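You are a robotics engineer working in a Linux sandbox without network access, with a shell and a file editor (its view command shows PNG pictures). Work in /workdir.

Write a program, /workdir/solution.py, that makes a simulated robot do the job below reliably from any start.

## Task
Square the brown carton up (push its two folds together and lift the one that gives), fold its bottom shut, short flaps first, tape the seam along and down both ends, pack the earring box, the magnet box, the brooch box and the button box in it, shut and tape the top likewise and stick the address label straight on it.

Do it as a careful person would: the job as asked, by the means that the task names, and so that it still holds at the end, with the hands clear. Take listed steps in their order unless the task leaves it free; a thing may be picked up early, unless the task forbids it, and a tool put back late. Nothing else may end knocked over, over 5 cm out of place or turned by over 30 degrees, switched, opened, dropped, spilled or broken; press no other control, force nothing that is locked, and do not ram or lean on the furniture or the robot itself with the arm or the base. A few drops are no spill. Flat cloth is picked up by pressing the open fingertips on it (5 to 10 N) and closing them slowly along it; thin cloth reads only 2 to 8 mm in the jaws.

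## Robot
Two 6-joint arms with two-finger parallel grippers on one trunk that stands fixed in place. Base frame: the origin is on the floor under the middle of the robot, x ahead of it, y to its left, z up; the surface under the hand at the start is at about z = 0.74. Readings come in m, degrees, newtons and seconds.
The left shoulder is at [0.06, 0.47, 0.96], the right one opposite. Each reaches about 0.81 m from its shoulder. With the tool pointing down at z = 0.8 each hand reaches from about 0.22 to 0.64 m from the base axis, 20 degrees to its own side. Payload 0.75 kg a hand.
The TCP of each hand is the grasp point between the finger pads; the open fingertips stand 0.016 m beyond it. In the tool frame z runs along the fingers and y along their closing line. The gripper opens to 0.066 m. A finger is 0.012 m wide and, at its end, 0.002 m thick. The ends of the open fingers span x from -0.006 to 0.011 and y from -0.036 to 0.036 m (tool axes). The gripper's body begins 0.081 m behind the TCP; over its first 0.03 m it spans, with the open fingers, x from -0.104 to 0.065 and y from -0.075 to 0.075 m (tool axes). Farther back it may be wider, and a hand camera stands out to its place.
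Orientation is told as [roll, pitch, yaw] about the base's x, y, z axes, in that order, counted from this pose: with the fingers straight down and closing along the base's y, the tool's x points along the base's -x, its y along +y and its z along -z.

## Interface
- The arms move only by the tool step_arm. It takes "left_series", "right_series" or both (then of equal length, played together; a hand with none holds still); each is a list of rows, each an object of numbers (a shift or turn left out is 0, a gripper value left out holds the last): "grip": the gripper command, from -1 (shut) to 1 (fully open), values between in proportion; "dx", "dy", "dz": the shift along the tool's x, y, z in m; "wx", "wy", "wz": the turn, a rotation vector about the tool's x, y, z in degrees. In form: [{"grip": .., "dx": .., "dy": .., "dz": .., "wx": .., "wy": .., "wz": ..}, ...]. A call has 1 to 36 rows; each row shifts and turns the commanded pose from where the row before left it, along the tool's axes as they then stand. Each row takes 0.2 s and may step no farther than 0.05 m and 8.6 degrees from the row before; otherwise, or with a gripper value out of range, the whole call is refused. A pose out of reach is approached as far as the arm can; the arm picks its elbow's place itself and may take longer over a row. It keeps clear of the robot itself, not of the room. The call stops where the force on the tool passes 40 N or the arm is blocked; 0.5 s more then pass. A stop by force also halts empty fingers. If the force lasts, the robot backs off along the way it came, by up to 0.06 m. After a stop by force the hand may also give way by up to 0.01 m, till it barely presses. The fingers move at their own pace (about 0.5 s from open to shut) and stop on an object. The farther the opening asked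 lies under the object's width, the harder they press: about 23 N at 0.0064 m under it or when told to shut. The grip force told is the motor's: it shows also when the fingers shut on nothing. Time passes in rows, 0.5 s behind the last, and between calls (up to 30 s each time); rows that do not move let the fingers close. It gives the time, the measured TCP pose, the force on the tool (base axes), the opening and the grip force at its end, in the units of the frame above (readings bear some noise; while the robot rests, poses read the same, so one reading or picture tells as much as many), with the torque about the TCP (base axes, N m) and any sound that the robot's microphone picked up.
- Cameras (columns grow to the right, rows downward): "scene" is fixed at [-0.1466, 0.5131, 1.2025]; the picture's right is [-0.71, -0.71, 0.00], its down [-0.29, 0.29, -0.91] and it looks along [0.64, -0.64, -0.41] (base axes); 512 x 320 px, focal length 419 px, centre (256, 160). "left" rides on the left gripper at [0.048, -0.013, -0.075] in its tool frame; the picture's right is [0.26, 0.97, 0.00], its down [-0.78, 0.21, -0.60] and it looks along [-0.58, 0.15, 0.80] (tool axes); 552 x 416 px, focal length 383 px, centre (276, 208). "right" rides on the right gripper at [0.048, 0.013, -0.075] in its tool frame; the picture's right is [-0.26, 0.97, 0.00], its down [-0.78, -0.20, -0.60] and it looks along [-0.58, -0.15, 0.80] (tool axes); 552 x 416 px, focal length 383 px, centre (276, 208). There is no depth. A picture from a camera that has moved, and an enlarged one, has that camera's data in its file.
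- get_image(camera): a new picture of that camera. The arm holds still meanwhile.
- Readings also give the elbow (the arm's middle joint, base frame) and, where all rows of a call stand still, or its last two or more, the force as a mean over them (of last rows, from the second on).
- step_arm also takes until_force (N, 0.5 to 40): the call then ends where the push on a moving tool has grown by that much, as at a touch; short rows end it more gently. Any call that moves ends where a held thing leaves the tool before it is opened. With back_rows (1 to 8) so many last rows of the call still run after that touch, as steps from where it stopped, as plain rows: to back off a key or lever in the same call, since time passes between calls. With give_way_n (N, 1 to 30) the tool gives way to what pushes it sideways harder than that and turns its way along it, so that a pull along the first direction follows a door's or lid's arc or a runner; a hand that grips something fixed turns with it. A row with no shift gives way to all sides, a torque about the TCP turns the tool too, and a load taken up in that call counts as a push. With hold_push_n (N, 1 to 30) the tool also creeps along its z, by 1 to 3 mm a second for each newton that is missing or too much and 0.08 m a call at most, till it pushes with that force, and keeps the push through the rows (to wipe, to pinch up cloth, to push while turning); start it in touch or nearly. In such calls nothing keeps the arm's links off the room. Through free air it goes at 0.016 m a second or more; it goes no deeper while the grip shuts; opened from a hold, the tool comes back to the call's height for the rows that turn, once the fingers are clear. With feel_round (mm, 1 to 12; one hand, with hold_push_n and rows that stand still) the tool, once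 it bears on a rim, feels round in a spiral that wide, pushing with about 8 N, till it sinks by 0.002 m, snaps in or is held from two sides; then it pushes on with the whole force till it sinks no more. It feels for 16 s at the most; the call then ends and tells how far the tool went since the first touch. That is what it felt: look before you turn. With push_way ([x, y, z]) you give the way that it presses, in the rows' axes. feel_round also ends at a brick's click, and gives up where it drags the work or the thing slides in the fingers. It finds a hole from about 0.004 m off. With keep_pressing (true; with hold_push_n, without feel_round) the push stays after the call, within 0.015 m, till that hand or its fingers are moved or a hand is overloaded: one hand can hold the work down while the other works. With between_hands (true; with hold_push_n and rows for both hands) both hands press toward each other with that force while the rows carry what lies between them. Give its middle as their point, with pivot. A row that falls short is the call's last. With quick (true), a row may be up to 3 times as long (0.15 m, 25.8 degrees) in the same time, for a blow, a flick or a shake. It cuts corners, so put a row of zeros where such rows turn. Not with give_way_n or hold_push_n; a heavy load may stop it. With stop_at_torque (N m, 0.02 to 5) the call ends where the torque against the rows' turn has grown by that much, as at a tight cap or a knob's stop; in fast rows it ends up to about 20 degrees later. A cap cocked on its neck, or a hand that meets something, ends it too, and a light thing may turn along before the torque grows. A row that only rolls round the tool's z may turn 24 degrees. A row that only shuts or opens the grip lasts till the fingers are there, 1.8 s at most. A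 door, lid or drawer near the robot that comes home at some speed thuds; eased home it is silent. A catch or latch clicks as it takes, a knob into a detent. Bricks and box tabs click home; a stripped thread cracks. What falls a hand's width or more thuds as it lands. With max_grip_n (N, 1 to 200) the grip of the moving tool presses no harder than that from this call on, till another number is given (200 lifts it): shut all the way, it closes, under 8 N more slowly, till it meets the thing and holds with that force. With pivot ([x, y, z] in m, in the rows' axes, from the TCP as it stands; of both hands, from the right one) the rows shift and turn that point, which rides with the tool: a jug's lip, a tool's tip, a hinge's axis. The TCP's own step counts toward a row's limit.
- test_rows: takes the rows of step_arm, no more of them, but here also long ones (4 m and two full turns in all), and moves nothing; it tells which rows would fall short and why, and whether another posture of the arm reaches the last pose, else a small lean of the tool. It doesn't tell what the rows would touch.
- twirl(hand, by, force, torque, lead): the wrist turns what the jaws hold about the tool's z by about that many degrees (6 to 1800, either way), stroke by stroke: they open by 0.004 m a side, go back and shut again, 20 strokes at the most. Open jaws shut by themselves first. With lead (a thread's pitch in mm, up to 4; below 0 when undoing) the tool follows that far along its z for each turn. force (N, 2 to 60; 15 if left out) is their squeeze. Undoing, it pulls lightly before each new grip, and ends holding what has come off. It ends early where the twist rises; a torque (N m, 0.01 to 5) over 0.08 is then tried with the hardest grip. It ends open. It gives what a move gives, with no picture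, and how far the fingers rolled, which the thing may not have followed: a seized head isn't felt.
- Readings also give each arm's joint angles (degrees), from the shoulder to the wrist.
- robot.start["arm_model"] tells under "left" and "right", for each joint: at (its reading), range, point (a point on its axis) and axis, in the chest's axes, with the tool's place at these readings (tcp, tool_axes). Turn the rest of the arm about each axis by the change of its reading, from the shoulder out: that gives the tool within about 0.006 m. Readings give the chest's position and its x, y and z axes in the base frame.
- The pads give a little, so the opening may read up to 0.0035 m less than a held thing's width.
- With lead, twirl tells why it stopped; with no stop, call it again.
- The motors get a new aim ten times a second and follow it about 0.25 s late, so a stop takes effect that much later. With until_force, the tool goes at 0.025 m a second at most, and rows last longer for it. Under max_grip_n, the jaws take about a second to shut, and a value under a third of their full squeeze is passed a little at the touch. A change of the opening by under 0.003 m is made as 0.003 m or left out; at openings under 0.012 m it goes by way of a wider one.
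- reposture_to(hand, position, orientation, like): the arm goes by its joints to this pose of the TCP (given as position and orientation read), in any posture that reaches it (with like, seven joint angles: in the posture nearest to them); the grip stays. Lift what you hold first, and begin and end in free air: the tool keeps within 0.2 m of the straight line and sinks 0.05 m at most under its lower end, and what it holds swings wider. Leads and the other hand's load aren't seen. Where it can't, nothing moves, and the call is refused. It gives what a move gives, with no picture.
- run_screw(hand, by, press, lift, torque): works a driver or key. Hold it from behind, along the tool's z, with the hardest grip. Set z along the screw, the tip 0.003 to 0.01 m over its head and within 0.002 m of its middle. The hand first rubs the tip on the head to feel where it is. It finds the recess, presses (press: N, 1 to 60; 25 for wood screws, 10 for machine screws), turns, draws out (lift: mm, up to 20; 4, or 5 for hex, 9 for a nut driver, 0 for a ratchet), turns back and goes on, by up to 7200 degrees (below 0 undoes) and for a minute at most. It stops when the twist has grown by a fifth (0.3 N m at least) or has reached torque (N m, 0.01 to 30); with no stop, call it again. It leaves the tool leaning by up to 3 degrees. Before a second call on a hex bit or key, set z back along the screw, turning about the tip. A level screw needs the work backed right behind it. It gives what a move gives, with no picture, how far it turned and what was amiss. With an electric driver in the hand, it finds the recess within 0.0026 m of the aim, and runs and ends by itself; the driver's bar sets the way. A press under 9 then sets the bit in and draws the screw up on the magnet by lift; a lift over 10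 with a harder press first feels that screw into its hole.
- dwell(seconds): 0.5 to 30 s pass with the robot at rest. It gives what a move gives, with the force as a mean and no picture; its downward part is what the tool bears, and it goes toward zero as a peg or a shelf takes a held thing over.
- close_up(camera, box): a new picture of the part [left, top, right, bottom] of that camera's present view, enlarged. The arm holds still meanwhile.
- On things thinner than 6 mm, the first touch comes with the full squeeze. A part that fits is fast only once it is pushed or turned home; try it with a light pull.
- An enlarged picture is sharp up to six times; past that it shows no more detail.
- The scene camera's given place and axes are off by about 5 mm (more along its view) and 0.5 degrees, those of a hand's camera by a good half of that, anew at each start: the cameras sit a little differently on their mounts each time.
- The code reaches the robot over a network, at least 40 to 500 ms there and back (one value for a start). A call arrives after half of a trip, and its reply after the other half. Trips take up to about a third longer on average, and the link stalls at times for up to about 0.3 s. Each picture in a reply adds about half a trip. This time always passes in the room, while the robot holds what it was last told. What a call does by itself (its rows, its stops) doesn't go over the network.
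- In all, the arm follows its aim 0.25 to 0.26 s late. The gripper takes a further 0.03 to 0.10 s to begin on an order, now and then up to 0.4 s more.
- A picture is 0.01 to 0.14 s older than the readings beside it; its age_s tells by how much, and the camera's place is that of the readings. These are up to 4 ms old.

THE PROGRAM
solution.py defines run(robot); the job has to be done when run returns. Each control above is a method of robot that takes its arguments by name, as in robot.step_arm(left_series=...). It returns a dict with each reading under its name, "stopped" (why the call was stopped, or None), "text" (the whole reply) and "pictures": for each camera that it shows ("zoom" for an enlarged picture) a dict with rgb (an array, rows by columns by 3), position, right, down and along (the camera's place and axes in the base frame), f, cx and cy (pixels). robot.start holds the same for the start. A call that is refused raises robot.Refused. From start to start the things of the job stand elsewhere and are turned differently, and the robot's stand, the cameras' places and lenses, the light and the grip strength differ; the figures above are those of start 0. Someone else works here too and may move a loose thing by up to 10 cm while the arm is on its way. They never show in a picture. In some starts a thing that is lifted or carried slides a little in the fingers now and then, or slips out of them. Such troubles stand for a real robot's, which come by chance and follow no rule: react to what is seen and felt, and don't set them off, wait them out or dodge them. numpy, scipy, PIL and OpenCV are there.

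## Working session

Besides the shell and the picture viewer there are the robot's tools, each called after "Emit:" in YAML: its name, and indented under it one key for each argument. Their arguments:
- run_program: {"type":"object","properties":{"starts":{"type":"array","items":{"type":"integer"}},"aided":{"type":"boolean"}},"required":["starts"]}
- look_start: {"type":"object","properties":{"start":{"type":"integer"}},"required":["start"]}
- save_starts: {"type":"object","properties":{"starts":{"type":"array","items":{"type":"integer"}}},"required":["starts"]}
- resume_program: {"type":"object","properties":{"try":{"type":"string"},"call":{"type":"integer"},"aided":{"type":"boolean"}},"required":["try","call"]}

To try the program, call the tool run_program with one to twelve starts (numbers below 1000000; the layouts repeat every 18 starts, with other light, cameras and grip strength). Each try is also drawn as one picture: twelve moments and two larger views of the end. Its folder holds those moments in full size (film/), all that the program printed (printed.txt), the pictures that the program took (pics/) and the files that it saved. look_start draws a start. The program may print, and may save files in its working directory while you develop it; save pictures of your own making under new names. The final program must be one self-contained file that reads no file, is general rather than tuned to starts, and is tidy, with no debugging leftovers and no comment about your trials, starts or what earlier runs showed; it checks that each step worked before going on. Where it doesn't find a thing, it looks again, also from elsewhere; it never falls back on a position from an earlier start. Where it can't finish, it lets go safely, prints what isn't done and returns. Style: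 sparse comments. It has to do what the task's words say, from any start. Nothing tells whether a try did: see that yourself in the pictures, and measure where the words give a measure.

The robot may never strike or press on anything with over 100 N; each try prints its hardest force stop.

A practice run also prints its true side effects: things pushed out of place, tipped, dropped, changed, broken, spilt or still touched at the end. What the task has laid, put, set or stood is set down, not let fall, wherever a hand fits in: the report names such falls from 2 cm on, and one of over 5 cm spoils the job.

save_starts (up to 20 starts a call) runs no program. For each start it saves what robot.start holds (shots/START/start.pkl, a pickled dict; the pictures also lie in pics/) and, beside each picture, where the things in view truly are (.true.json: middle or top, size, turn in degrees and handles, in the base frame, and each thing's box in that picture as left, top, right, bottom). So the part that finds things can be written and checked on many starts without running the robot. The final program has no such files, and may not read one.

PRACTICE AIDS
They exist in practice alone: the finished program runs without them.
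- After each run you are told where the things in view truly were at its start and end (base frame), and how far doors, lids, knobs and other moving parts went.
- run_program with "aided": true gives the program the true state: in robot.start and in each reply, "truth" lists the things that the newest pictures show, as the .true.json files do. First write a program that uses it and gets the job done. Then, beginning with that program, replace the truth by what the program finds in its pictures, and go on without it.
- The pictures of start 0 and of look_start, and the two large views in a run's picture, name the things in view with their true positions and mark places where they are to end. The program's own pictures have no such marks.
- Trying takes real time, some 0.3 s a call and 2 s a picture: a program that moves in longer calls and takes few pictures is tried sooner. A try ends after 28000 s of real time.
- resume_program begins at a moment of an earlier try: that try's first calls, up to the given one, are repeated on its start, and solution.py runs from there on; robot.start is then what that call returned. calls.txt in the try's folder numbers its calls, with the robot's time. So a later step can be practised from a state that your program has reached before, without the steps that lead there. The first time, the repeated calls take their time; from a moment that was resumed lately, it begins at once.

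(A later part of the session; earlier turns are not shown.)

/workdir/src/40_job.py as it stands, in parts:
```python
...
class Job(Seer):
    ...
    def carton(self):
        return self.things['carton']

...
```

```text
truly, at the start (base frame, m): earring box middle [0.388, -0.003, 0.753], turned 129.0 degrees; brown carton inside top [0.318, -0.255, 0.818], turned -67.0 degrees; magnet box middle [0.467, 0.093, 0.755], turned 174.0 degrees; brooch box middle [0.432, 0.183, 0.752], turned -158.0 degrees; button box middle [0.331, 0.109, 0.754], turned 22.0 degrees; address label middle [0.587, 0.109, 0.815], turned -109.0 degrees; brown carton left wall middle [0.346, -0.211, 0.748], turned to 2.0 degrees (shut 90.0, open 0.0); brown carton left bottom flap middle [0.27, -0.243, 0.748], turned to 0.0 degrees (shut 90.0, open 0.0); brown carton left top flap middle [0.422, -0.179, 0.748], turned to 0.0 degrees (shut 90.0, open 0.0); brown carton front bottom flap middle [0.278, -0.272, 0.742], turned to 0.0 degrees (shut 90.0, open 0.0); brown carton front top flap middle [0.437, -0.205, 0.742], turned to 0.0 degrees (shut 90.0, open 0.0); brown carton back wall middle [0.415, -0.377, 0.751], turned to 178.0 degrees (shut 90.0, open 0.0); brown carton back bottom flap middle [0.336, -0.41, 0.751], turned to 0.0 degrees (shut 90.0, open 0.0); brown carton back top flap middle [0.495, -0.343, 0.751], turned to 0.0 degrees (shut 90.0, open 0.0); brown carton right wall middle [0.427, -0.405, 0.744], turned to 2.0 degrees (shut 90.0, open 0.0); brown carton right bottom flap middle [0.351, -0.436, 0.744], turned to -0.0 degrees (shut 90.0, open 0.0)
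truly, at the end (base frame, m): earring box middle [0.543, 0.332, 0.753], turned -89.0 degrees; brown carton inside top [0.388, -0.049, 0.818], turned -108.0 degrees; magnet box middle [0.456, 0.315, 0.755], turned -89.0 degrees; brooch box middle [0.274, 0.313, 0.752], turned 0.0 degrees; button box middle [0.366, 0.315, 0.754], turned 90.0 degrees; address label middle [0.587, 0.109, 0.815], turned -109.0 degrees; corner log middle [0.346, 0.46, 0.779], turned -90.0 degrees; toadstool stem middle [0.346, 0.416, 0.768], turned -90.0 degrees; corner log middle [0.394, 0.46, 0.779], turned -90.0 degrees; toadstool stem middle [0.394, 0.416, 0.768], turned -90.0 degrees; corner log middle [0.346, 0.504, 0.779], turned -90.0 degrees; corner log middle [0.394, 0.504, 0.779], turned -90.0 degrees; brown carton right wall middle [0.372, -0.233, 0.744], turned to 2.0 degrees (shut 90.0, open 0.0); brown carton right bottom flap middle [0.293, -0.208, 0.744], turned to 0.0 degrees (shut 90.0, open 0.0); brown carton back wall middle [0.381, -0.205, 0.751], turned to 178.0 degrees (shut 90.0, open 0.0); brown carton back bottom flap middle [0.299, -0.178, 0.751], turned to 0.4 degrees (shut 90.0, open 0.0)
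truly, parts that move: brown carton left wall turns from 90 (shut) to 0 (open) degrees: 2 at the start, 2 to 2.4 on the way, 2 at the end; brown carton left bottom flap turns from 90 (shut) to 0 (open) degrees: 0 at the start, -0.4 to 0.4 on the way, 0.2 at the end; brown carton left top flap turns from 90 (shut) to 0 (open) degrees: 0 at the start, -0.3 to 0 on the way, -0.2 at the end; brown carton front bottom flap turns from 90 (shut) to 0 (open) degrees: 0 at the start, 0 to 0.6 on the way, 0.2 at the end; brown carton front top flap turns from 90 (shut) to 0 (open) degrees: 0 at the start, 0 to 0.6 on the way, 0.6 at the end; brown carton back wall turns from 90 (shut) to 0 (open) degrees: 178 at the start, 177.6 to 178 on the way, 178 at the end; brown carton back bottom flap turns from 90 (shut) to 0 (open) degrees: 0 at the start, 0 to 0.4 on the way, 0.4 at the end; brown carton back top flap turns from 90 (shut) to 0 (open) degrees: 0 at the start, -0.8 to 0.2 on the way, -0.4 at the end

start 28: the program ran to its end; ended at 2035 s after 1070 calls; force stops 0; side effects: none; picture: runs/081_start28/film.png
truly, at the start (base frame, m): earring box middle [0.544, 0.219, 0.753], turned -89.0 degrees; brown carton inside top [0.357, -0.157, 0.818], turned -89.0 degrees; magnet box middle [0.528, 0.126, 0.755], turned -165.0 degrees; brooch box middle [0.593, -0.025, 0.752], turned 81.0 degrees; button box middle [0.39, 0.041, 0.754], turned -48.0 degrees; address label middle [0.642, 0.103, 0.815], turned -71.0 degrees; brown carton left wall middle [0.398, -0.126, 0.748], turned to 2.0 degrees (shut 90.0, open 0.0); brown carton left bottom flap middle [0.316, -0.128, 0.748], turned to 0.0 degrees (shut 90.0, open 0.0); brown carton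 front bottom flap middle [0.313, -0.158, 0.742], turned to 0.0 degrees (shut 90.0, open 0.0); brown carton left top flap middle [0.481, -0.124, 0.748], turned to 0.0 degrees (shut 90.0, open 0.0); brown carton back wall middle [0.403, -0.306, 0.751], turned to 178.0 degrees (shut 90.0, open 0.0); brown carton front top flap middle [0.485, -0.154, 0.742], turned to 0.0 degrees (shut 90.0, open 0.0); brown carton back bottom flap middle [0.316, -0.308, 0.751], turned to 0.0 degrees (shut 90.0, open 0.0); brown carton back top flap middle [0.489, -0.304, 0.751], turned to 0.0 degrees (shut 90.0, open 0.0); brown carton right wall middle [0.403, -0.336, 0.744], turned to 2.0 degrees (shut 90.0, open 0.0); brown carton right bottom flap middle [0.321, -0.338, 0.744], turned to -0.0 degrees (shut 90.0, open 0.0)
truly, at the end (base frame, m): brown carton middle [0.464, -0.078, 0.79], turned -43.0 degrees; address label middle [0.389, -0.16, 0.84], turned -133.0 degrees; corner log middle [0.396, 0.46, 0.779], turned -90.0 degrees; toadstool stem middle [0.396, 0.416, 0.768], turned -90.0 degrees; brown carton back top flap middle [0.384, -0.162, 0.838], turned to 90.3 degrees (shut 90.0, open 0.0); brown carton back wall middle [0.358, -0.19, 0.79], turned to 89.8 degrees (shut 90.0, open 0.0); corner log middle [0.396, 0.504, 0.779], turned -90.0 degrees; corner log middle [0.444, 0.46, 0.779], turned -90.0 degrees; toadstool stem middle [0.444, 0.416, 0.768], turned -90.0 degrees; brown carton right top flap middle [0.461, -0.181, 0.834], turned to 90.0 degrees (shut 90.0, open 0.0); corner log middle [0.444, 0.504, 0.779], turned -90.0 degrees; brown carton right wall middle [0.488, -0.207, 0.79], turned to 90.2 degrees (shut 90.0, open 0.0); brown carton front top flap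 middle [0.437, -0.106, 0.838], turned to 90.2 degrees (shut 90.0, open 0.0); brown carton back bottom flap middle [0.384, -0.162, 0.742], turned to 90.0 degrees (shut 90.0, open 0.0); red tape gun middle [0.5, -0.528, 0.769], turned -1.0 degrees; toadstool cap middle [0.56, 0.375, 0.749], turned 90.0 degrees
truly, parts that move: brown carton left wall turns from 90 (shut) to 0 (open) degrees: 2 at the start, 2 to 135 on the way, 90.2 at the end; brown carton left bottom flap turns from 90 (shut) to 0 (open) degrees: 0 at the start, -0.3 to 150.8 on the way, 89.7 at the end; brown carton front bottom flap turns from 90 (shut) to 0 (open) degrees: 0 at the start, 0 to 90.4 on the way, 90.1 at the end; brown carton left top flap turns from 90 (shut) to 0 (open) degrees: 0 at the start, 0 to 147.9 on the way, 90 at the end; brown carton back wall turns from 90 (shut) to 0 (open) degrees: 178 at the start, 45 to 178 on the way, 89.8 at the end; brown carton front top flap turns from 90 (shut) to 0 (open) degrees: 0 at the start, -73.4 to 90.4 on the way, 90.2 at the end; brown carton back bottom flap turns from 90 (shut) to 0 (open) degrees: 0 at the start, 0 to 90.4 on the way, 90 at the end; brown carton back top flap turns from 90 (shut) to 0 (open) degrees: 0 at the start, -74.6 to 90.3 on the way, 90.3 at the end

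start 29: the program ran to its end; ended at 2401 s after 1298 calls; force stops 1, the hardest at 48 N; side effects: none; picture: runs/081_start29/film.png
truly, at the start (base frame, m): brown carton middle [0.409, -0.05, 0.742], turned -79.0 degrees; earring box middle [0.338, 0.158, 0.753], turned -170.0 degrees; brown carton inside top [0.368, -0.058, 0.818], turned -79.0 degrees; magnet box middle [0.457, 0.178, 0.755], turned 155.0 degrees; brooch box middle [0.365, 0.278, 0.752], turned -105.0 degrees; button box middle [0.512, 0.394, 0.754], turned -104.0 degrees; address label middle [0.595, 0.212, 0.815], turned -69.0 degrees; brown carton left bottom flap middle [0.322, -0.036, 0.748], turned to 0.0 degrees (shut 90.0, open 0.0); brown carton front bottom flap middle [0.324, -0.066, 0.742], turned to 0.0 degrees (shut 90.0, open 0.0); brown carton left wall middle [0.404, -0.021, 0.748], turned to 2.0 degrees (shut 90.0, open 0.0); brown carton back bottom flap middle [0.351, -0.213, 0.751], turned to 0.0 degrees (shut 90.0, open 0.0); brown carton back wall middle [0.436, -0.198, 0.751], turned to 178.0 degrees (shut 90.0, open 0.0); brown carton right bottom flap middle [0.361, -0.242, 0.744], turned to -0.0 degrees (shut 90.0, open 0.0); brown carton right wall middle [0.442, -0.227, 0.744], turned to 2.0 degrees (shut 90.0, open 0.0); brown carton left top flap middle [0.485, -0.005, 0.748], turned to 0.0 degrees (shut 90.0, open 0.0); brown carton front top flap middle [0.494, -0.034, 0.742], turned to 0.0 degrees (shut 90.0, open 0.0)
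truly, at the end (base frame, m): address label middle [0.595, 0.212, 0.815], turned -69.0 degrees; brown carton back top flap middle [0.385, -0.173, 0.838], turned to 90.3 degrees (shut 90.0, open 0.0); brown carton back wall middle [0.36, -0.201, 0.79], turned to 91.1 degrees (shut 90.0, open 0.0); brown carton right top flap middle [0.461, -0.191, 0.834], turned to 90.0 degrees (shut 90.0, open 0.0); brown carton right wall middle [0.489, -0.216, 0.79], turned to 88.9 degrees (shut 90.0, open 0.0); brown carton left top flap middle [0.361, -0.097, 0.834], turned to 90.0 degrees (shut 90.0, open 0.0); red tape gun middle [0.494, -0.411, 0.769], turned -5.0 degrees; toadstool stem middle [0.346, 0.566, 0.768], turned -90.0 degrees; brown carton front top flap middle [0.436, -0.115, 0.838], turned to 90.3 degrees (shut 90.0, open 0.0); toadstool stem middle [0.394, 0.566, 0.768], turned -90.0 degrees; corner log middle [0.346, 0.61, 0.779], turned -90.0 degrees; corner log middle [0.394, 0.61, 0.779], turned -90.0 degrees; brown carton left wall middle [0.332, -0.071, 0.79], turned to 88.9 degrees (shut 90.0, open 0.0); toadstool cap middle [0.51, 0.525, 0.749], turned 90.0 degrees; corner log middle [0.346, 0.654, 0.779], turned -90.0 degrees; corner log middle [0.394, 0.654, 0.779], turned -90.0 degrees
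truly, parts that move: brown carton left bottom flap turns from 90 (shut) to 0 (open) degrees: 0 at the start, -0.8 to 149.3 on the way, 89.7 at the end; brown carton front bottom flap turns from 90 (shut) to 0 (open) degrees: 0 at the start, 0 to 90.3 on the way, 90.1 at the end; brown carton left wall turns from 90 (shut) to 0 (open) degrees: 2 at the start, 2 to 135 on the way, 88.9 at the end; brown carton back bottom flap turns from 90 (shut) to 0 (open) degrees: 0 at the start, 0 to 90.4 on the way, 90 at the end; brown carton back wall turns from 90 (shut) to 0 (open) degrees: 178 at the start, 45 to 178 on the way, 91.1 at the end; brown carton right bottom flap turns from 90 (shut) to 0 (open) degrees: -0 at the start, -0 to 146.8 on the way, 89.7 at the end; brown carton right wall turns from 90 (shut) to 0 (open) degrees: 2 at the start, 2 to 135 on the way, 88.9 at the end; brown carton left top flap turns from 90 (shut) to 0 (open) degrees: 0 at the start, -1.7 to 148.7 on the way, 90 at the end

start 31: the program ran to its end; ended at 1730 s after 936 calls; force stops 0; side effects: none; picture: runs/081_start31/film.png
truly, at the start (base frame, m): brown carton middle [0.43, -0.111, 0.742], turned -90.0 degrees; earring box middle [0.453, 0.294, 0.753], turned 125.0 degrees; brown carton inside top [0.388, -0.111, 0.818], turned -90.0 degrees; magnet box middle [0.326, 0.18, 0.755], turned -27.0 degrees; brooch box middle [0.451, 0.141, 0.752], turned -177.0 degrees; button box middle [0.336, 0.277, 0.754], turned 90.0 degrees; address label middle [0.57, 0.144, 0.815], turned -90.0 degrees; brown carton left bottom flap middle [0.348, -0.081, 0.748], turned to 0.0 degrees (shut 90.0, open 0.0); brown carton front bottom flap middle [0.344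, -0.111, 0.742], turned to 0.0 degrees (shut 90.0, open 0.0); brown carton left wall middle [0.43, -0.081, 0.748], turned to 2.0 degrees (shut 90.0, open 0.0); brown carton back bottom flap middle [0.344, -0.261, 0.751], turned to 0.0 degrees (shut 90.0, open 0.0); brown carton back wall middle [0.43, -0.261, 0.751], turned to 178.0 degrees (shut 90.0, open 0.0); brown carton left top flap middle [0.512, -0.081, 0.748], turned to 0.0 degrees (shut 90.0, open 0.0); brown carton right bottom flap middle [0.348, -0.291, 0.744], turned to -0.0 degrees (shut 90.0, open 0.0); brown carton front top flap middle [0.516, -0.111, 0.742], turned to 0.0 degrees (shut 90.0, open 0.0); brown carton right wall middle [0.43, -0.291, 0.744], turned to 2.0 degrees (shut 90.0, open 0.0)
truly, at the end (base frame, m): brown carton middle [0.436, -0.082, 0.79], turned -42.0 degrees; address label middle [0.361, -0.164, 0.84], turned -132.0 degrees; brown carton back top flap middle [0.359, -0.168, 0.838], turned to 90.3 degrees (shut 90.0, open 0.0); toadstool stem middle [0.346, 0.466, 0.768], turned -90.0 degrees; brown carton back wall middle [0.333, -0.196, 0.79], turned to 90.4 degrees (shut 90.0, open 0.0); corner log middle [0.346, 0.51, 0.779], turned -90.0 degrees; toadstool stem middle [0.394, 0.466, 0.768], turned -90.0 degrees; brown carton right top flap middle [0.435, -0.185, 0.834], turned to 90.0 degrees (shut 90.0, open 0.0); corner log middle [0.394, 0.51, 0.779], turned -90.0 degrees; corner log middle [0.346, 0.554, 0.779], turned -90.0 degrees; corner log middle [0.394, 0.554, 0.779], turned -90.0 degrees; brown carton right wall middle [0.464, -0.211, 0.79], turned to 89.6 degrees (shut 90.0, open 0.0); brown carton left top flap middle [0.334, -0.092, 0.834], turned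 to 90.0 degrees (shut 90.0, open 0.0); brown carton front top flap middle [0.411, -0.11, 0.838], turned to 90.2 degrees (shut 90.0, open 0.0); toadstool cap middle [0.51, 0.425, 0.749], turned 90.0 degrees; red tape gun middle [0.461, -0.544, 0.769], turned 12.0 degrees
truly, parts that move: brown carton left bottom flap turns from 90 (shut) to 0 (open) degrees: 0 at the start, -0.8 to 146.4 on the way, 89.7 at the end; brown carton front bottom flap turns from 90 (shut) to 0 (open) degrees: 0 at the start, -0.2 to 90.3 on the way, 90 at the end; brown carton left wall turns from 90 (shut) to 0 (open) degrees: 2 at the start, 2 to 135 on the way, 89.6 at the end; brown carton back bottom flap turns from 90 (shut) to 0 (open) degrees: 0 at the start, 0 to 90.4 on the way, 90 at the end; brown carton back wall turns from 90 (shut) to 0 (open) degrees: 178 at the start, 45 to 178 on the way, 90.4 at the end; brown carton left top flap turns from 90 (shut) to 0 (open) degrees: 0 at the start, -0.3 to 146.2 on the way, 90 at the end; brown carton right bottom flap turns from 90 (shut) to 0 (open) degrees: -0 at the start, -0 to 148.4 on the way, 89.7 at the end; brown carton front top flap turns from 90 (shut) to 0 (open) degrees: 0 at the start, -69.1 to 90.4 on the way, 90.2 at the end

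start 35: the program ran to its end; ended at 2262 s after 1384 calls; force stops 0; side effects: none; picture: runs/081_start35/film.png
truly, at the start (base frame, m): brown carton middle [0.395, -0.163, 0.742], turned -90.0 degrees; earring box middle [0.325, 0.189, 0.753], turned -99.0 degrees; brown carton inside top [0.353, -0.163, 0.818], turned -90.0 degrees; magnet box middle [0.344, 0.031, 0.755], turned -8.0 degrees; brooch box middle [0.449, 0.06, 0.752], turned 69.0 degrees; button box middle [0.442, 0.158, 0.754], turned 34.0 degrees; address label middle [0.585, 0.131, 0.815], turned -117.0 degrees; brown carton left bottom flap middle [0.313, -0.132, 0.748], turned to 0.0 degrees (shut 90.0, open 0.0); brown carton front bottom flap middle [0.308, -0.162, 0.742], turned to 0.0 degrees (shut 90.0, open 0.0); brown carton left wall middle [0.395, -0.133, 0.748], turned to 2.0 degrees (shut 90.0, open 0.0); brown carton back bottom flap middle [0.307, -0.312, 0.751], turned to 0.0 degrees (shut 90.0, open 0.0); brown carton back wall middle [0.394, -0.313, 0.751], turned to 178.0 degrees (shut 90.0, open 0.0); brown carton right bottom flap middle [0.311, -0.342, 0.744], turned to -0.0 degrees (shut 90.0, open 0.0); brown carton right wall middle [0.393, -0.343, 0.744], turned to 2.0 degrees (shut 90.0, open 0.0); brown carton left top flap middle [0.477, -0.134, 0.748], turned to 0.0 degrees (shut 90.0, open 0.0); brown carton front top flap middle [0.481, -0.164, 0.742], turned to 0.0 degrees (shut 90.0, open 0.0)
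truly, at the end (base frame, m): brown carton middle [0.444, -0.091, 0.79], turned -43.0 degrees; address label middle [0.368, -0.173, 0.84], turned -133.0 degrees; brown carton back top flap middle [0.368, -0.178, 0.838], turned to 90.3 degrees (shut 90.0, open 0.0); toadstool stem middle [0.346, 0.466, 0.768], turned -90.0 degrees; brown carton back wall middle [0.342, -0.206, 0.79], turned to 92.0 degrees (shut 90.0, open 0.0); corner log middle [0.346, 0.51, 0.779], turned -90.0 degrees; toadstool stem middle [0.394, 0.466, 0.768], turned -90.0 degrees; brown carton right top flap middle [0.442, -0.196, 0.834], turned to 90.0 degrees (shut 90.0, open 0.0); corner log middle [0.394, 0.51, 0.779], turned -90.0 degrees; corner log middle [0.394, 0.554, 0.779], turned -90.0 degrees; brown carton right wall middle [0.471, -0.222, 0.79], turned to 88.0 degrees (shut 90.0, open 0.0); brown carton left top flap middle [0.344, -0.1, 0.834], turned to 90.0 degrees (shut 90.0, open 0.0); brown carton front top flap middle [0.418, -0.119, 0.838], turned to 90.2 degrees (shut 90.0, open 0.0); toadstool cap middle [0.51, 0.425, 0.749], turned 90.0 degrees; red tape gun middle [0.48, -0.529, 0.769], turned 11.0 degrees; toadstool cap middle [0.51, 0.495, 0.749], turned 90.0 degrees
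truly, parts that move: brown carton left bottom flap turns from 90 (shut) to 0 (open) degrees: 0 at the start, -0.6 to 148.3 on the way, 89.7 at the end; brown carton front bottom flap turns from 90 (shut) to 0 (open) degrees: 0 at the start, -0.1 to 90.4 on the way, 90 at the end; brown carton left wall turns from 90 (shut) to 0 (open) degrees: 2 at the start, 2 to 135 on the way, 88 at the end; brown carton back bottom flap turns from 90 (shut) to 0 (open) degrees: 0 at the start, 0 to 90.4 on the way, 90 at the end; brown carton back wall turns from 90 (shut) to 0 (open) degrees: 178 at the start, 45 to 178 on the way, 92 at the end; brown carton right bottom flap turns from 90 (shut) to 0 (open) degrees: -0 at the start, -0.2 to 149.1 on the way, 89.7 at the end; brown carton right wall turns from 90 (shut) to 0 (open) degrees: 2 at the start, 2 to 135 on the way, 88 at the end; brown carton left top flap turns from 90 (shut) to 0 (open) degrees: 0 at the start, 0 to 151.5 on the way, 90 at the end
```

```bash
cd /workdir; for s in 18 21 22 24 25 26 27 28 29 31 35; do echo "##### $s: $(grep '^==' runs/081_start$s/log.txt | awk '{printf "%s:%s ",$2,$3}') $(grep -E '^(UNDONE|LATE)' runs/081_start$s/log.txt | sed 's/\[.*\]/[..]/')"; grep -A1 '^TROUBLE' runs/081_start$s/log.txt | grep -v '^--' | paste - - | sed 's/Trouble(//; s/ > move > play//; s/      at succeeds >//' | cut -c1-190; done
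```

```text
##### 18: see:0 clear:38 stand:168 stand:441 stand:631 stand:669  UNDONE [..] 693 910.1 04:45 cpu 68
TROUBLE 436 stand 'there is no room to square the carton up')	      at erect > square > lift_fold > lay_out
TROUBLE 626 stand 'there is no room to square the carton up')	      at erect > square > lift_fold > lay_out
TROUBLE 664 stand 'no way to slide the carton')	      at erect > square > lift_fold > lay_out > drag > reach > enter
TROUBLE 688 stand 'no way to slide the carton')	      at erect > square > lift_fold > lay_out > drag > reach > enter
##### 21: see:0 clear:38 clear:79 stand:164 shut:245 seal:278 seal:406 seal:539 seal:555  UNDONE [..] 600 1238.0 05:08 cpu 120
TROUBLE 63 clear 'a move stopped short: stopped in row 4 (left hand): the held thing left the tool; the commanded pose is now the measured one')	      at clear_boxes > park > take_box
TROUBLE 401 seal 'the tape does not cover the seam')	      at seal
TROUBLE 509 seal 'a move stopped short: stopped in row 21 (right hand): the held thing left the tool; the commanded pose is now the measured one')	      at seal > stow_gun > return_gun > ent
TROUBLE 537 find_load 'the gun is not to be seen')	      at find_load > observe
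TROUBLE 542 seal 'a move stopped short: out of reach')	      at seal > is_taped > tape_on > look_at > travel > play
TROUBLE 597 seal 'the gun is not to be seen')	      at seal > stow_gun > take_gun > reach > follow > observe
##### 22: see:0 clear:38 stand:109 stand:273 stand:276 stand:279  UNDONE [..] 282 401.7 04:20 cpu 43
TROUBLE 268 stand 'no way to push the folds together')	      at erect > square > push_folds > reach > enter
TROUBLE 274 stand 'no way to push the folds together')	      at erect > square > push_folds > reach > enter
TROUBLE 277 stand 'no way to push the folds together')	      at erect > square > push_folds > reach > enter
TROUBLE 280 stand 'no way to push the folds together')	      at erect > square > push_folds > reach > enter
##### 24: see:0 clear:38 stand:91 stand:286 shut:512 seal:562 seal:694 turn:708 fill:754 shut2:893 seal2:945 label:1068  UNDONE [..] 1136 2239.5 06:06 cpu 150
TROUBLE 281 stand 'there is no room to square the carton up')	      at erect > square > lift_fold > lay_out
TROUBLE 665 seal 'a move stopped short: out of reach')	      at seal > observe > look_at > travel > play
##### 25: see:0 clear:38 stand:189 stand:231 stand:237 stand:263  UNDONE [..] 322 481.9 04:21 cpu 49
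TROUBLE 225 stand 'a move stopped short: stopped in row 5 (right hand): the force on the tool passed its limit at 40 N (the readings are from after the stop); the commanded pose is now the m
TROUBLE 234 stand 'a move stopped short: out of reach')	      at erect > square > lift_fold > reach > enter > travel > play
TROUBLE 257 stand 'a move stopped short: stopped in row 4 (right hand): the force on the tool passed its limit at 40 N (the readings are from after the stop); the commanded pose is now the m
TROUBLE 313 stand 'a move stopped short: stopped in row 4 (right hand): the force on the tool passed its limit at 40 N (the readings are from after the stop); the commanded pose is now the m
TROUBLE 317 withdraw 'a move stopped short: out of reach')	      at withdraw > travel > play
##### 26: see:0 clear:38 stand:92 shut:217 seal:249 turn:373 fill:426 shut2:693 seal2:746 seal2:866 label:979  UNDONE [..] 1035 2039.0 06:00 cpu 151
TROUBLE 843 seal2 'a move stopped short: out of reach')	      at seal > observe > look_at > travel > play
##### 27: see:0 clear:38 stand:111 stand:306 stand:439 stand:442  UNDONE [..] 445 787.0 04:37 cpu 97
TROUBLE 296 stand 'there is no room to square the carton up')	      at erect > square > lift_fold > lay_out
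TROUBLE 435 stand 'no way to slide the carton')	      at erect > square > lift_fold > lay_out > drag > reach > enter
TROUBLE 440 stand 'no way to slide the carton')	      at erect > square > lift_fold > lay_out > drag > reach > enter
TROUBLE 443 stand 'no way to slide the carton')	      at erect > square > lift_fold > lay_out > drag > reach > enter
##### 28: see:0 clear:38 stand:176 shut:393 seal:422 turn:553 fill:597 fill:661 shut2:812 seal2:864 seal2:991 label:1008  UNDONE [..] 1070 2034.4 05:55 cpu 147
TROUBLE 645 fill 'no way to pack the earring box')	      at fill > pack > reach > enter
TROUBLE 969 seal2 'a move stopped short: out of reach')	      at seal > stow_gun > return_gun > sight_gun > observe > look_at > travel > play
##### 29: see:0 clear:38 clear:93 stand:233 shut:437 seal:472 turn:611 fill:660 shut2:814 seal2:867 seal2:922 seal2:1043 seal2:1168  UNDONE [..] 1298 2401.4 06:21 cpu 165
TROUBLE 89 clear 'a move stopped short: stopped in row 1 (left hand): the force on the tool passed its limit at 48 N (the readings are from after the stop); the commanded pose is now the mea
TROUBLE 903 seal2 'a move stopped short: out of reach')	      at seal > tape > sight_gun > observe > look_at > travel > play
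TROUBLE 1029 seal2 'the tape does not cover the seam')	      at seal
TROUBLE 1164 seal2 'the tape does not cover the seam')	      at seal
TROUBLE 1268 seal2 'the gun is not to be seen')	      at seal > stow_gun > return_gun > sight_gun > observe
##### 31: see:0 clear:38 stand:146 shut:328 seal:366 turn:491 fill:538 shut2:702 seal2:750 seal2:872 label:882  UNDONE [..] 936 1730.2 05:41 cpu 113
TROUBLE 845 seal2 'a move stopped short: out of reach')	      at seal > observe > look_at > travel > play
##### 35: see:0 clear:38 stand:123 shut:579 seal:611 seal:761 seal:904 turn:917 fill:963 shut2:1114 seal2:1168 seal2:1208 label:1317  UNDONE [..] 1384 2261.8 06:12 cpu 189
TROUBLE 728 seal 'the gun is not to be seen')	      at seal > stow_gun > return_gun > sight_gun > observe
TROUBLE 872 seal 'the gun is not to be seen')	      at seal > stow_gun > return_gun > sight_gun > observe
TROUBLE 1200 seal2 'a move stopped short: stopped in row 7 (right hand): the held thing left the tool; the commanded pose is now the measured one')	      at seal > tape > sight_gun > enter >
TROUBLE 1208 w 'a move stopped short: out of reach')	      at observe > look_at > travel > play
```

```bash
cd /workdir; awk '/^== stand/{f=1} f' runs/081_start18/log.txt | grep -v "^   unm\|MARK\|WHY" | cut -c1-150 | head -60
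```

```text
== stand 168 263.4 04:10
#169 slide the carton: [] {r: (32, 36)} 0s
   obs #179-180 carton [460,-184,745] yaw -87 roll 91 [2,0,0,0,0,0,0,0,0] d7 a0.90/88 s1.7 err [0,-3,-2] 0.1  0s
#181 lift a fold: [-0.01, 20] {l: (9, 10), r: (31, 35)} 0s
   obs #203-205 carton [462,-161,746] yaw -91 roll 90 [2,0,0,0,0,0,-1,0,0] d33 a0.90/78 s2.2 err [-1,-4,0] -0.2  0s
#206 lift a fold: [-0.01, 20] {l: (14, 18), r: (33, 39)} 0s
   obs #229-231 carton [467,-135,746] yaw -92 roll 90 [2,1,0,0,-1,0,0,0,0] d33 a0.94/79 s2.2 err [-1,-3,0] -0.0  0s
#232 lift a fold: [-0.01, 20] {l: (18, 20), r: (33, 39)} 0s
   obs #255-257 carton [471,-110,746] yaw -93 roll 90 [2,1,0,0,-1,0,0,0,0] d34 a0.91/83 s2.2 err [-1,-3,0] -0.2  0s
#258 slide the carton: [] {r: (27, 28)} 0s
   obs #268-270 carton [464,-124,745] yaw -97 roll 90 [2,1,0,0,-1,0,0,0,0] d20 a0.89/118 s1.5 err [0,-2,0] -0.1  0s
#271 slide the carton: [] {r: (28, 30), l: (11, 14)} 0s
   obs #285-287 carton [477,-122,745] yaw -93 roll 91 [2,1,0,0,-1,0,0,0,0] d3 a0.88/108 s1.6 err [0,-2,0] -0.1  0s
#288 slide the carton: [] {r: (28, 29)} 0s
   obs #297-299 carton [465,-124,745] yaw -97 roll 91 [2,1,0,0,-1,0,0,0,0] d22 a0.90/121 s1.6 err [0,-2,-1] -0.0  0s
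#300 slide the carton: [] {r: (28, 30), l: (10, 14)} 0s
   obs #314-316 carton [477,-123,745] yaw -93 roll 91 [2,1,0,0,-1,0,0,0,0] d2 a0.91/103 s1.7 err [0,-3,-1] 0.1  0s
#317 slide the carton: [] {r: (28, 29)} 0s
   obs #327-329 carton [465,-121,745] yaw -98 roll 91 [2,1,0,0,-1,0,0,0,0] d23 a0.93/123 s1.5 err [0,-3,-1] -0.2  0s
#330 slide the carton: [] {r: (28, 29), l: (11, 14)} 0s
   obs #343-345 carton [479,-120,745] yaw -93 roll 91 [2,1,0,0,-1,0,0,0,0] d4 a0.87/104 s1.6 err [0,-2,-1] -0.1  0s
#346 slide the carton: [] {r: (27, 29)} 0s
   obs #356-358 carton [467,-124,745] yaw -98 roll 91 [2,1,0,0,-1,0,0,0,0] d25 a0.91/124 s1.5 err [0,-2,-1] -0.1  0s
#359 slide the carton: [] {r: (28, 30), l: (10, 14)} 0s
   obs #371-373 carton [480,-125,745] yaw -94 roll 91 [2,1,0,0,-1,0,0,0,0] d4 a0.87/104 s1.6 err [0,-2,-1] -0.1  0s
#374 slide the carton: [] {r: (28, 30)} 0s
   obs #385-387 carton [466,-123,745] yaw -99 roll 91 [2,1,0,0,-1,0,0,0,0] d27 a0.88/120 s1.6 err [-1,-2,-1] -0.1  0s
#388 slide the carton: [] {r: (27, 29), l: (10, 14)} 0s
   obs #402-404 carton [483,-123,745] yaw -94 roll 91 [2,1,0,0,-1,0,0,0,0] d4 a0.89/106 s1.6 err [0,-2,-1] 0.0  0s
#405 slide the carton: [] {r: (27, 29)} 0s
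   obs #417-419 carton [466,-123,745] yaw -100 roll 91 [2,1,0,0,-1,0,0,0,0] d31 a0.90/116 s1.6 err [0,-2,-1] -0.0  0s
#420 slide the carton: [] {r: (27, 29), l: (9, 14)} 0s
   obs #434-436 carton [484,-123,745] yaw -93 roll 91 [2,1,0,0,-1,0,0,0,0] d3 a0.85/106 s1.6 err [0,-2,-1] -0.1  0s
TROUBLE 436 stand Trouble('there is no room to square the carton up')
      at erect > square > lift_fold > lay_out
   obs #440-441 carton [484,-122,745] yaw -93 roll 91 [3,1,0,0,-1,0,0,0,0] d1 a0.93/116 s1.8 err [0,-1,-3] -0.2  0s
== stand 441 604.6 04:29
#442 slide the carton: [] {r: (27, 29)} 0s
   obs #454-455 carton [465,-125,746] yaw -100 roll 90 [3,1,0,0,-1,0,0,0,0] d31 a0.89/100 s1.7 err [-1,-2,0] -0.1  0s
#456 slide the carton: [] {r: (27, 30), l: (9, 14)} 0s
   obs #471-473 carton [483,-125,745] yaw -93 roll 91 [2,1,0,0,-1,0,0,0,0] d2 a0.85/105 s1.6 err [0,-2,-1] -0.0  0s
#474 slide the carton: [] {r: (27, 29)} 0s
   obs #486-488 carton [467,-123,745] yaw -99 roll 91 [2,1,0,0,-1,0,0,0,0] d31 a0.93/119 s1.6 err [0,-2,-1] -0.0  0s
#489 slide the carton: [] {r: (27, 29), l: (9, 14)} 0s
   obs #503-505 carton [486,-122,745] yaw -93 roll 91 [2,1,0,0,-1,0,0,0,0] d3 a0.87/106 s1.6 err [0,-2,-1] -0.0  0s
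#506 slide the carton: [] {r: (26, 29)} 0s
   obs #516-518 carton [467,-122,745] yaw -100 roll 91 [2,1,0,0,-1,0,0,0,0] d33 a0.90/120 s1.6 err [0,-2,-1] -0.1  0s
#519 slide the carton: [] {r: (27, 29), l: (9, 14)} 0s
   obs #531-533 carton [486,-121,745] yaw -93 roll 91 [2,1,0,0,-1,0,0,0,0] d3 a0.87/106 s1.6 err [0,-2,-1] -0.0  0s
#534 slide the carton: [] {r: (26, 29)} 0s
   obs #546-548 carton [464,-123,745] yaw -99 roll 91 [2,1,0,0,-1,0,0,0,0] d25 a0.92/121 s1.6 err [-1,-2,-1] -0.2  0s
#549 slide the carton: [] {r: (28, 30), l: (10, 14)} 0s
   obs #563-565 carton [480,-125,745] yaw -93 roll 91 [2,1,0,0,-1,0,0,0,0] d3 a0.86/105 s1.6 err [0,-2,-1] 0.0  0s
#566 slide the carton: [] {r: (28, 30)} 0s
   obs #578-580 carton [468,-122,745] yaw -100 roll 91 [2,1,0,0,-1,0,0,0,0] d34 a0.92/119 s1.6 err [-1,-2,-1] -0.1  0s
#581 slide the carton: [] {r: (27, 29), l: (9, 14)} 0s
   obs #594-596 carton [487,-124,745] yaw -94 roll 91 [2,1,0,0,-1,0,0,0,0] d4 a0.87/106 s1.6 err [0,-2,-1] -0.1  0s
#597 slide the carton: [] {r: (27, 29)} 0s
   obs #607-609 carton [468,-124,746] yaw -102 roll 91 [1,1,0,0,-1,0,0,0,0] d39 a0.95/113 s1.7 err [0,-2,-1] -0.3  0s
#610 slide the carton: [] {r: (26, 29), l: (7, 14)} 0s
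```

```bash
cd /workdir; for s in 27 22; do echo "#### $s"; awk '/^== stand/{f=1} f' runs/081_start$s/log.txt | grep -v "^   unm\|MARK" | sed 's/ roll 90 \[\([0-9]*\),[^]]*\]/ sh\1/; s/array//g' | cut -c1-170 | head -36; done
```

```text
#### 27
== stand 111 221.7 04:06
#112 slide the carton: [] {r: (39, 43)} 0s
   obs #121-122 carton [393,-276,743] yaw -65 sh2 d12 a0.90/86 s2.0 err [1,-3,-3] 0.9  0s
#123 slide the carton: [] {r: (37, 43), l: (9, 14)} 0s
   obs #138-140 carton [345,-288,743] yaw -86 sh1 d35 a0.84/94 s1.8 err [0,-2,-1] 0.2  0s
#141 slide the carton: [] {r: (36, 52), l: (9, 14)} 0s
   obs #153-155 carton [336,-287,744] yaw -89 sh1 d19 a0.80/88 s1.9 err [0,-1,0] 0.2  0s
#156 slide the carton: [] {r: (40, 47)} 0s
   obs #165-167 carton [375,-248,744] yaw -81 sh1 d37 a0.88/104 s1.4 err [1,-2,0] 0.1  0s
#168 slide the carton: [] {r: (43, 46), l: (9, 13)} 0s
   obs #183-185 carton [361,-251,744] yaw -87 sh1 d16 a0.82/76 s1.7 err [0,-2,0] 0.4  0s
#186 slide the carton: [] {r: (42, 49), l: (9, 13)} 0s
   obs #201-203 carton [351,-253,744] yaw -90 sh2 d16 a0.88/73 s1.7 err [0,-3,0] 0.7  0s
#204 slide the carton: [] {r: (39, 51), l: (8, 14)} 0s
   obs #219-221 carton [341,-251,744] yaw -96 sh2 d6 a0.85/71 s1.8 err [0,-2,0] 0.3  0s
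#222 slide the carton: [] {r: (40, 42)} 0s
   obs #231-233 carton [382,-172,744] yaw -89 sh2 d31 a0.81/79 s1.6 err [0,-1,0] 0.0  0s
#234 slide the carton: [] {r: (41, 42), l: (8, 11)} 0s
   obs #249-251 carton [374,-168,744] yaw -99 sh1 d8 a0.88/86 s2.0 err [1,-2,0] -0.1  0s
#252 slide the carton: [] {r: (43, 44), l: (8, 11)} 0s
   obs #264-266 carton [371,-166,743] yaw -104 sh1 d7 a0.92/92 s1.6 err [0,-2,-1] 0.3  0s
#267 slide the carton: [] {r: (44, 45), l: (9, 11)} 0s
   obs #280-282 carton [371,-164,744] yaw -107 sh1 d3 a0.90/97 s1.4 err [0,-3,0] 0.4  0s
#283 slide the carton: [] {r: (45, 45), l: (8, 11)} 0s
   obs #294-296 carton [370,-162,743] yaw -107 sh1 d8 a0.93/100 s1.4 err [0,-2,-1] 0.3  0s
TROUBLE 296 stand Trouble('there is no room to square the carton up')
      at erect > square > lift_fold > lay_out
   obs #300-306 carton [370,-160,744] yaw -107 sh2 d2 a0.96/242 s1.2 err [0,-1,0] -0.0  1s
== stand 306 525.2 04:23
#307 slide the carton: [] {r: (44, 45)} 0s
   obs #318-320 carton [379,-158,744] yaw -106 sh2 d7 a0.90/151 s1.3 err [-1,-1,0] 0.2  0s
#321 lift a fold: [-0.04, 44] {l: (26, 7), r: (23, 39)} 0s
   obs #345-347 carton [394,-143,743] yaw -106 sh2 d34 a0.93/88 s1.6 err [0,-1,-1] 0.3  0s
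#348 slide the carton: [] {r: (41, 41)} 0s
   obs #359-361 carton [387,-180,743] yaw -104 sh2 d8 a0.92/105 s1.4 err [0,-2,-1] 0.3  0s
#362 lift a fold: [-0.04, 44] {l: (23, 7), r: (28, 39)} 0s
#### 22
== stand 109 190.3 04:06
#110 slide the carton: [] {r: (42, 46)} 0s
   obs #119-120 carton [424,-232,746] yaw -126 sh2 d76 a0.80/99 s1.6 err [-1,-2,-2] 0.1  0s
#121 slide the carton: [] {r: (43, 44)} 0s
   obs #130-131 carton [417,-165,746] yaw -137 sh2 d58 a0.71/93 s1.6 err [-1,-1,-2] -0.1  0s
#132 slide the carton: [] {r: (36, 33)} 0s
   obs #141-142 carton [425,-93,746] yaw -142 sh1 d25 a0.84/97 s1.6 err [-1,-2,0] -0.0  0s
#143 slide the carton: [] {r: (34, 32), l: (5, 12)} 0s
   obs #158-160 carton [446,-110,746] yaw -120 sh2 d26 a0.90/124 s1.4 err [-1,-2,0] -0.1  0s
#161 slide the carton: [] {r: (33, 32), l: (4, 13)} 0s
   obs #175-177 carton [452,-114,746] yaw -117 sh2 d14 a0.91/125 s1.3 err [0,-2,0] 0.0  0s
#178 slide the carton: [] {r: (34, 33)} 0s
   obs #190-192 carton [437,-117,745] yaw -122 sh2 d30 a0.88/122 s1.4 err [-1,-2,0] 0.1  0s
#193 slide the carton: [] {r: (35, 34), l: (4, 12)} 0s
   obs #208-210 carton [442,-116,745] yaw -111 sh2 d12 a0.90/127 s1.3 err [0,-3,0] 0.0  0s
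#211 slide the carton: [] {r: (34, 33), l: (6, 12)} 0s
   obs #225-227 carton [441,-114,745] yaw -113 sh2 d3 a0.84/128 s1.3 err [0,-2,0] -0.1  0s
#228 slide the carton: [] {r: (35, 33)} 0s
   obs #238-240 carton [410,-205,745] yaw -113 sh2 d18 a0.81/124 s1.3 err [-1,-2,0] 0.1  0s
#241 lift a fold: [-0.01, 0] {l: (10, 23), r: (23, 39)} 0s
   obs #262-267 carton [415,-203,758] yaw -115 sh12 d11 a0.81/264 s1.2 err [0,-1,0] -0.1  1s
  WHY push the folds together (0.0, 0, 46) left m -8 [-37  76  30 -48  71  93] q5 71 (-9, 'feeder', 12, '0/4') | m -8 [-37  76  30 132 -71 -87] q5 71 (-9, 'feeder', 12, '
  WHY push the folds together (0.0, 0, 46) right m 25 [  4   1 149  60  28 -25] q5 22 (44, 'robot', 0, '30/40') | m -52 [  38   23  103 -155  -30  224] q5 22 (44, 'robot'
  WHY push the folds together (0.133, 0, 42) left m -8 [-38  75  28 -44  71  90] q5 71 (-10, 'feeder', 12, '1/4') | m -8 [-38  75  28 136 -71 -90] q5 71 (-10, 'feeder', 1
  WHY push the folds together (0.133, 0, 42) right m 25 [  4   1 149  60  28 -25] q5 22 (44, 'robot', 0, '30/40') | m -52 [  38   23  103 -155  -30  224] q5 22 (44, 'robo
  WHY push the folds together (0.15, 15, 46) left m 4 [-38  63  55 -55  51  94] q5 51 (-9, 'feeder', 24, '2/4') | m 4 [-38  63  55 125 -51 -86] q5 51 (-9, 'feeder', 24, '
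  WHY push the folds together (0.15, 15, 46) right m 25 [  4   1 149  60  28 -25] q5 22 (44, 'robot', 0, '30/40') | m -52 [  38   23  103 -155  -30  224] q5 22 (44, 'robo
TROUBLE 268 stand Trouble('no way to push the folds together')
      at erect > square > push_folds > reach > enter
   obs #272-273 carton [415,-203,758] yaw -115 sh12 d1 a0.88/118 s1.6 err [0,0,0] -0.1  0s
== stand 273 401.7 04:19
  WHY push the folds together (0.0, 0, 46) left m -8 [-37  75  31 -48  70  93] q5 70 (-9, 'feeder', 12, '0/4') | m -8 [-37  75  31 132 -70 -87] q5 70 (-9, 'feeder', 12, '
  WHY push the folds together (0.0, 0, 46) right m 26 [  4   1 149  61  28 -25] q5 22 (44, 'robot', 0, '30/40') | m -52 [  38   23  103 -155  -30  224] q5 22 (44, 'robot'
  WHY push the folds together (0.133, 0, 42) left m -8 [-38  75  29 -44  71  90] q5 71 (-10, 'feeder', 12, '1/4') | m -8 [-38  75  29 136 -71 -90] q5 71 (-10, 'feeder', 1
  WHY push the folds together (0.133, 0, 42) right m 26 [  4   1 149  61  28 -25] q5 22 (44, 'robot', 0, '30/40') | m -52 [  38   23  103 -155  -30  224] q5 22 (44, 'robo
  WHY push the folds together (0.15, 15, 46) left m 4 [-38  63  56 -55  50  94] q5 50 (-9, 'feeder', 24, '2/4') | m 4 [-38  63  56 125 -50 -86] q5 50 (-9, 'feeder', 24, '
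```

```bash
cd /workdir; cat > dev/sq <<'E'
#!/bin/bash
# sq RUN starts... : compact log of the squaring step
r=$1; shift
for s in "$@"; do echo -n "#$s: "; awk '/^== stand/{f=1} /^== shut/{f=0} f' runs/${r}_start$s/log.txt | grep -E "^#|obs .* carton|TROUBLE|STOP|MOVED" | sed -E 's/^#[0-9]+ slide the carton.*l:.*/T/; s/^#[0-9]+ slide the carton.*/S/; s/^#([0-9]+) lift a fold: \[([^]]*)\].*/LIFT@\1(\2)/; s/^#([0-9]+) push the folds.*/PUSH@\1/; s/^#([0-9]+) move the carton.*/CARRY@\1/; s/.*obs .* carton \[(-?[0-9]+),(-?[0-9]+),[0-9]+\] yaw (-?[0-9]+) roll -?[0-9]+ \[(-?[0-9]+).*/\1,\2,\3,s\4;/; s/^TROUBLE.*/!!/; s/.*STOP.*/STOP/' | tr '\n' ' ' | sed 's/, /,/g' | cut -c1-${W:-1100}; echo; done
E
chmod +x dev/sq; dev/sq 081 21 24 25 26 28 29 31 35; W=3000 dev/sq 081 27 | cut -c300-
```

```text
#21: LIFT@165(-0.04,20) 467,-222,-106,s12; PUSH@193 490,-149,-105,s87; S 464,-125,-92,s89; CARRY@227 444,-32,-88,s90; 

#24: T 385,-227,-76,s2; T 368,-233,-83,s2; T 360,-236,-86,s2; T 349,-235,-91,s3; T 345,-235,-94,s3; T 341,-234,-97,s3; S 409,-221,-84,s3; T 389,-223,-93,s3; T 385,-224,-94,s3; T 384,-223,-95,s3; T 383,-221,-96,s3; S 405,-223,-81,s3; !! 405,-223,-81,s3; S 442,-151,-70,s2; T 434,-153,-81,s2; S 454,-142,-78,s2; LIFT@333(0.02,35) 455,-116,-78,s2; T 453,-114,-80,s2; S 461,-143,-82,s2; LIFT@388(-0.01,20) 461,-110,-85,s2; S 462,-143,-86,s2; LIFT@426(-0.01,20) 465,-142,-87,s2; LIFT@449(-0.01,20) 468,-138,-88,s12; PUSH@472 469,-62,-89,s87; CARRY@492 427,-31,-87,s89; 

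#25: T 393,-211,-104,s2; LIFT@207(-0.04,44) STOP !! 395,-215,-104,s2; LIFT@232(-0.04,44) !! 395,-214,-105,s3; LIFT@238(-0.04,44) STOP !! 399,-216,-107,s3; T 397,-213,-109,s3; S 389,-220,-110,s3; LIFT@295(-0.01,44) STOP !! !! 392,-223,-111,s2; 

#26: LIFT@93(-0.01,35) 445,-278,-100,s2; LIFT@118(-0.04,35) 454,-254,-102,s2; LIFT@142(-0.04,20) 455,-250,-103,s12; PUSH@167 478,-176,-103,s88; S 444,-154,-87,s91; CARRY@203 445,-57,-78,s90; 

#28: S 443,-206,-84,s2; T 433,-206,-88,s3; S 443,-206,-84,s3; T 435,-206,-87,s3; S 448,-204,-85,s3; T 442,-203,-88,s3; LIFT@259(-0.01,20) 448,-179,-90,s2; LIFT@284(-0.01,20) 451,-151,-92,s1; LIFT@307(-0.01,20) 457,-124,-94,s2; LIFT@331(-0.01,0) 458,-121,-94,s11; PUSH@355 465,-45,-89,s87; CARRY@374 446,-31,-87,s89; 

#29: T 406,-125,-97,s2; S 421,-101,-95,s3; LIFT@269(-0.04,44) 430,-78,-96,s3; S 428,-81,-99,s2; LIFT@310(-0.01,44) 438,-59,-100,s2; T 442,-56,-97,s3; S 431,-105,-99,s3; LIFT@367(-0.01,0) 433,-102,-100,s12; PUSH@396 448,-23,-100,s90; CARRY@418 412,-28,-89,s91; 

#31: LIFT@147(-0.01,20) 448,-163,-91,s2; S 449,-183,-87,s2; LIFT@185(-0.01,20) 454,-151,-90,s2; T 452,-148,-91,s2; S 451,-184,-90,s2; LIFT@241(-0.01,20) 455,-164,-93,s2; LIFT@266(-0.01,20) 456,-160,-94,s12; PUSH@289 468,-87,-96,s88; CARRY@310 424,-32,-87,s89; 

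#35: T 384,-232,-97,s2; T 374,-230,-103,s2; T 372,-230,-104,s3; T 367,-226,-106,s3; S 386,-223,-102,s3; T 376,-220,-107,s3; S 389,-216,-104,s4; T 383,-212,-107,s3; S 390,-217,-105,s4; T 386,-212,-107,s4; LIFT@292(-0.04,44) 398,-194,-109,s4; LIFT@317(-0.01,44) 416,-171,-111,s4; S 411,-179,-115,s3; S 398,-183,-124,s2; S 400,-143,-123,s2; T 404,-142,-105,s3; LIFT@401(-0.04,44) 407,-160,-104,s3; LIFT@423(-0.04,44) 419,-138,-106,s3; S 413,-158,-107,s2; LIFT@460(-0.01,44) 428,-138,-108,s3; S 410,-160,-111,s3; LIFT@500(-0.04,0) 411,-157,-111,s13; PUSH@524 444,-90,-111,s87; S 407,-82,-109,s78; CARRY@559 410,-31,-88,s88; 

,-143,-106,s2; S 387,-180,-104,s2; LIFT@362(-0.04,44) 399,-160,-105,s2; T 395,-157,-108,s3; LIFT@404(-0.01,44) 409,-137,-108,s2; S 409,-139,-108,s2; !! 408,-138,-109,s3; !! 408,-138,-109,s3; !! 408,-138,-109,s3; 
```

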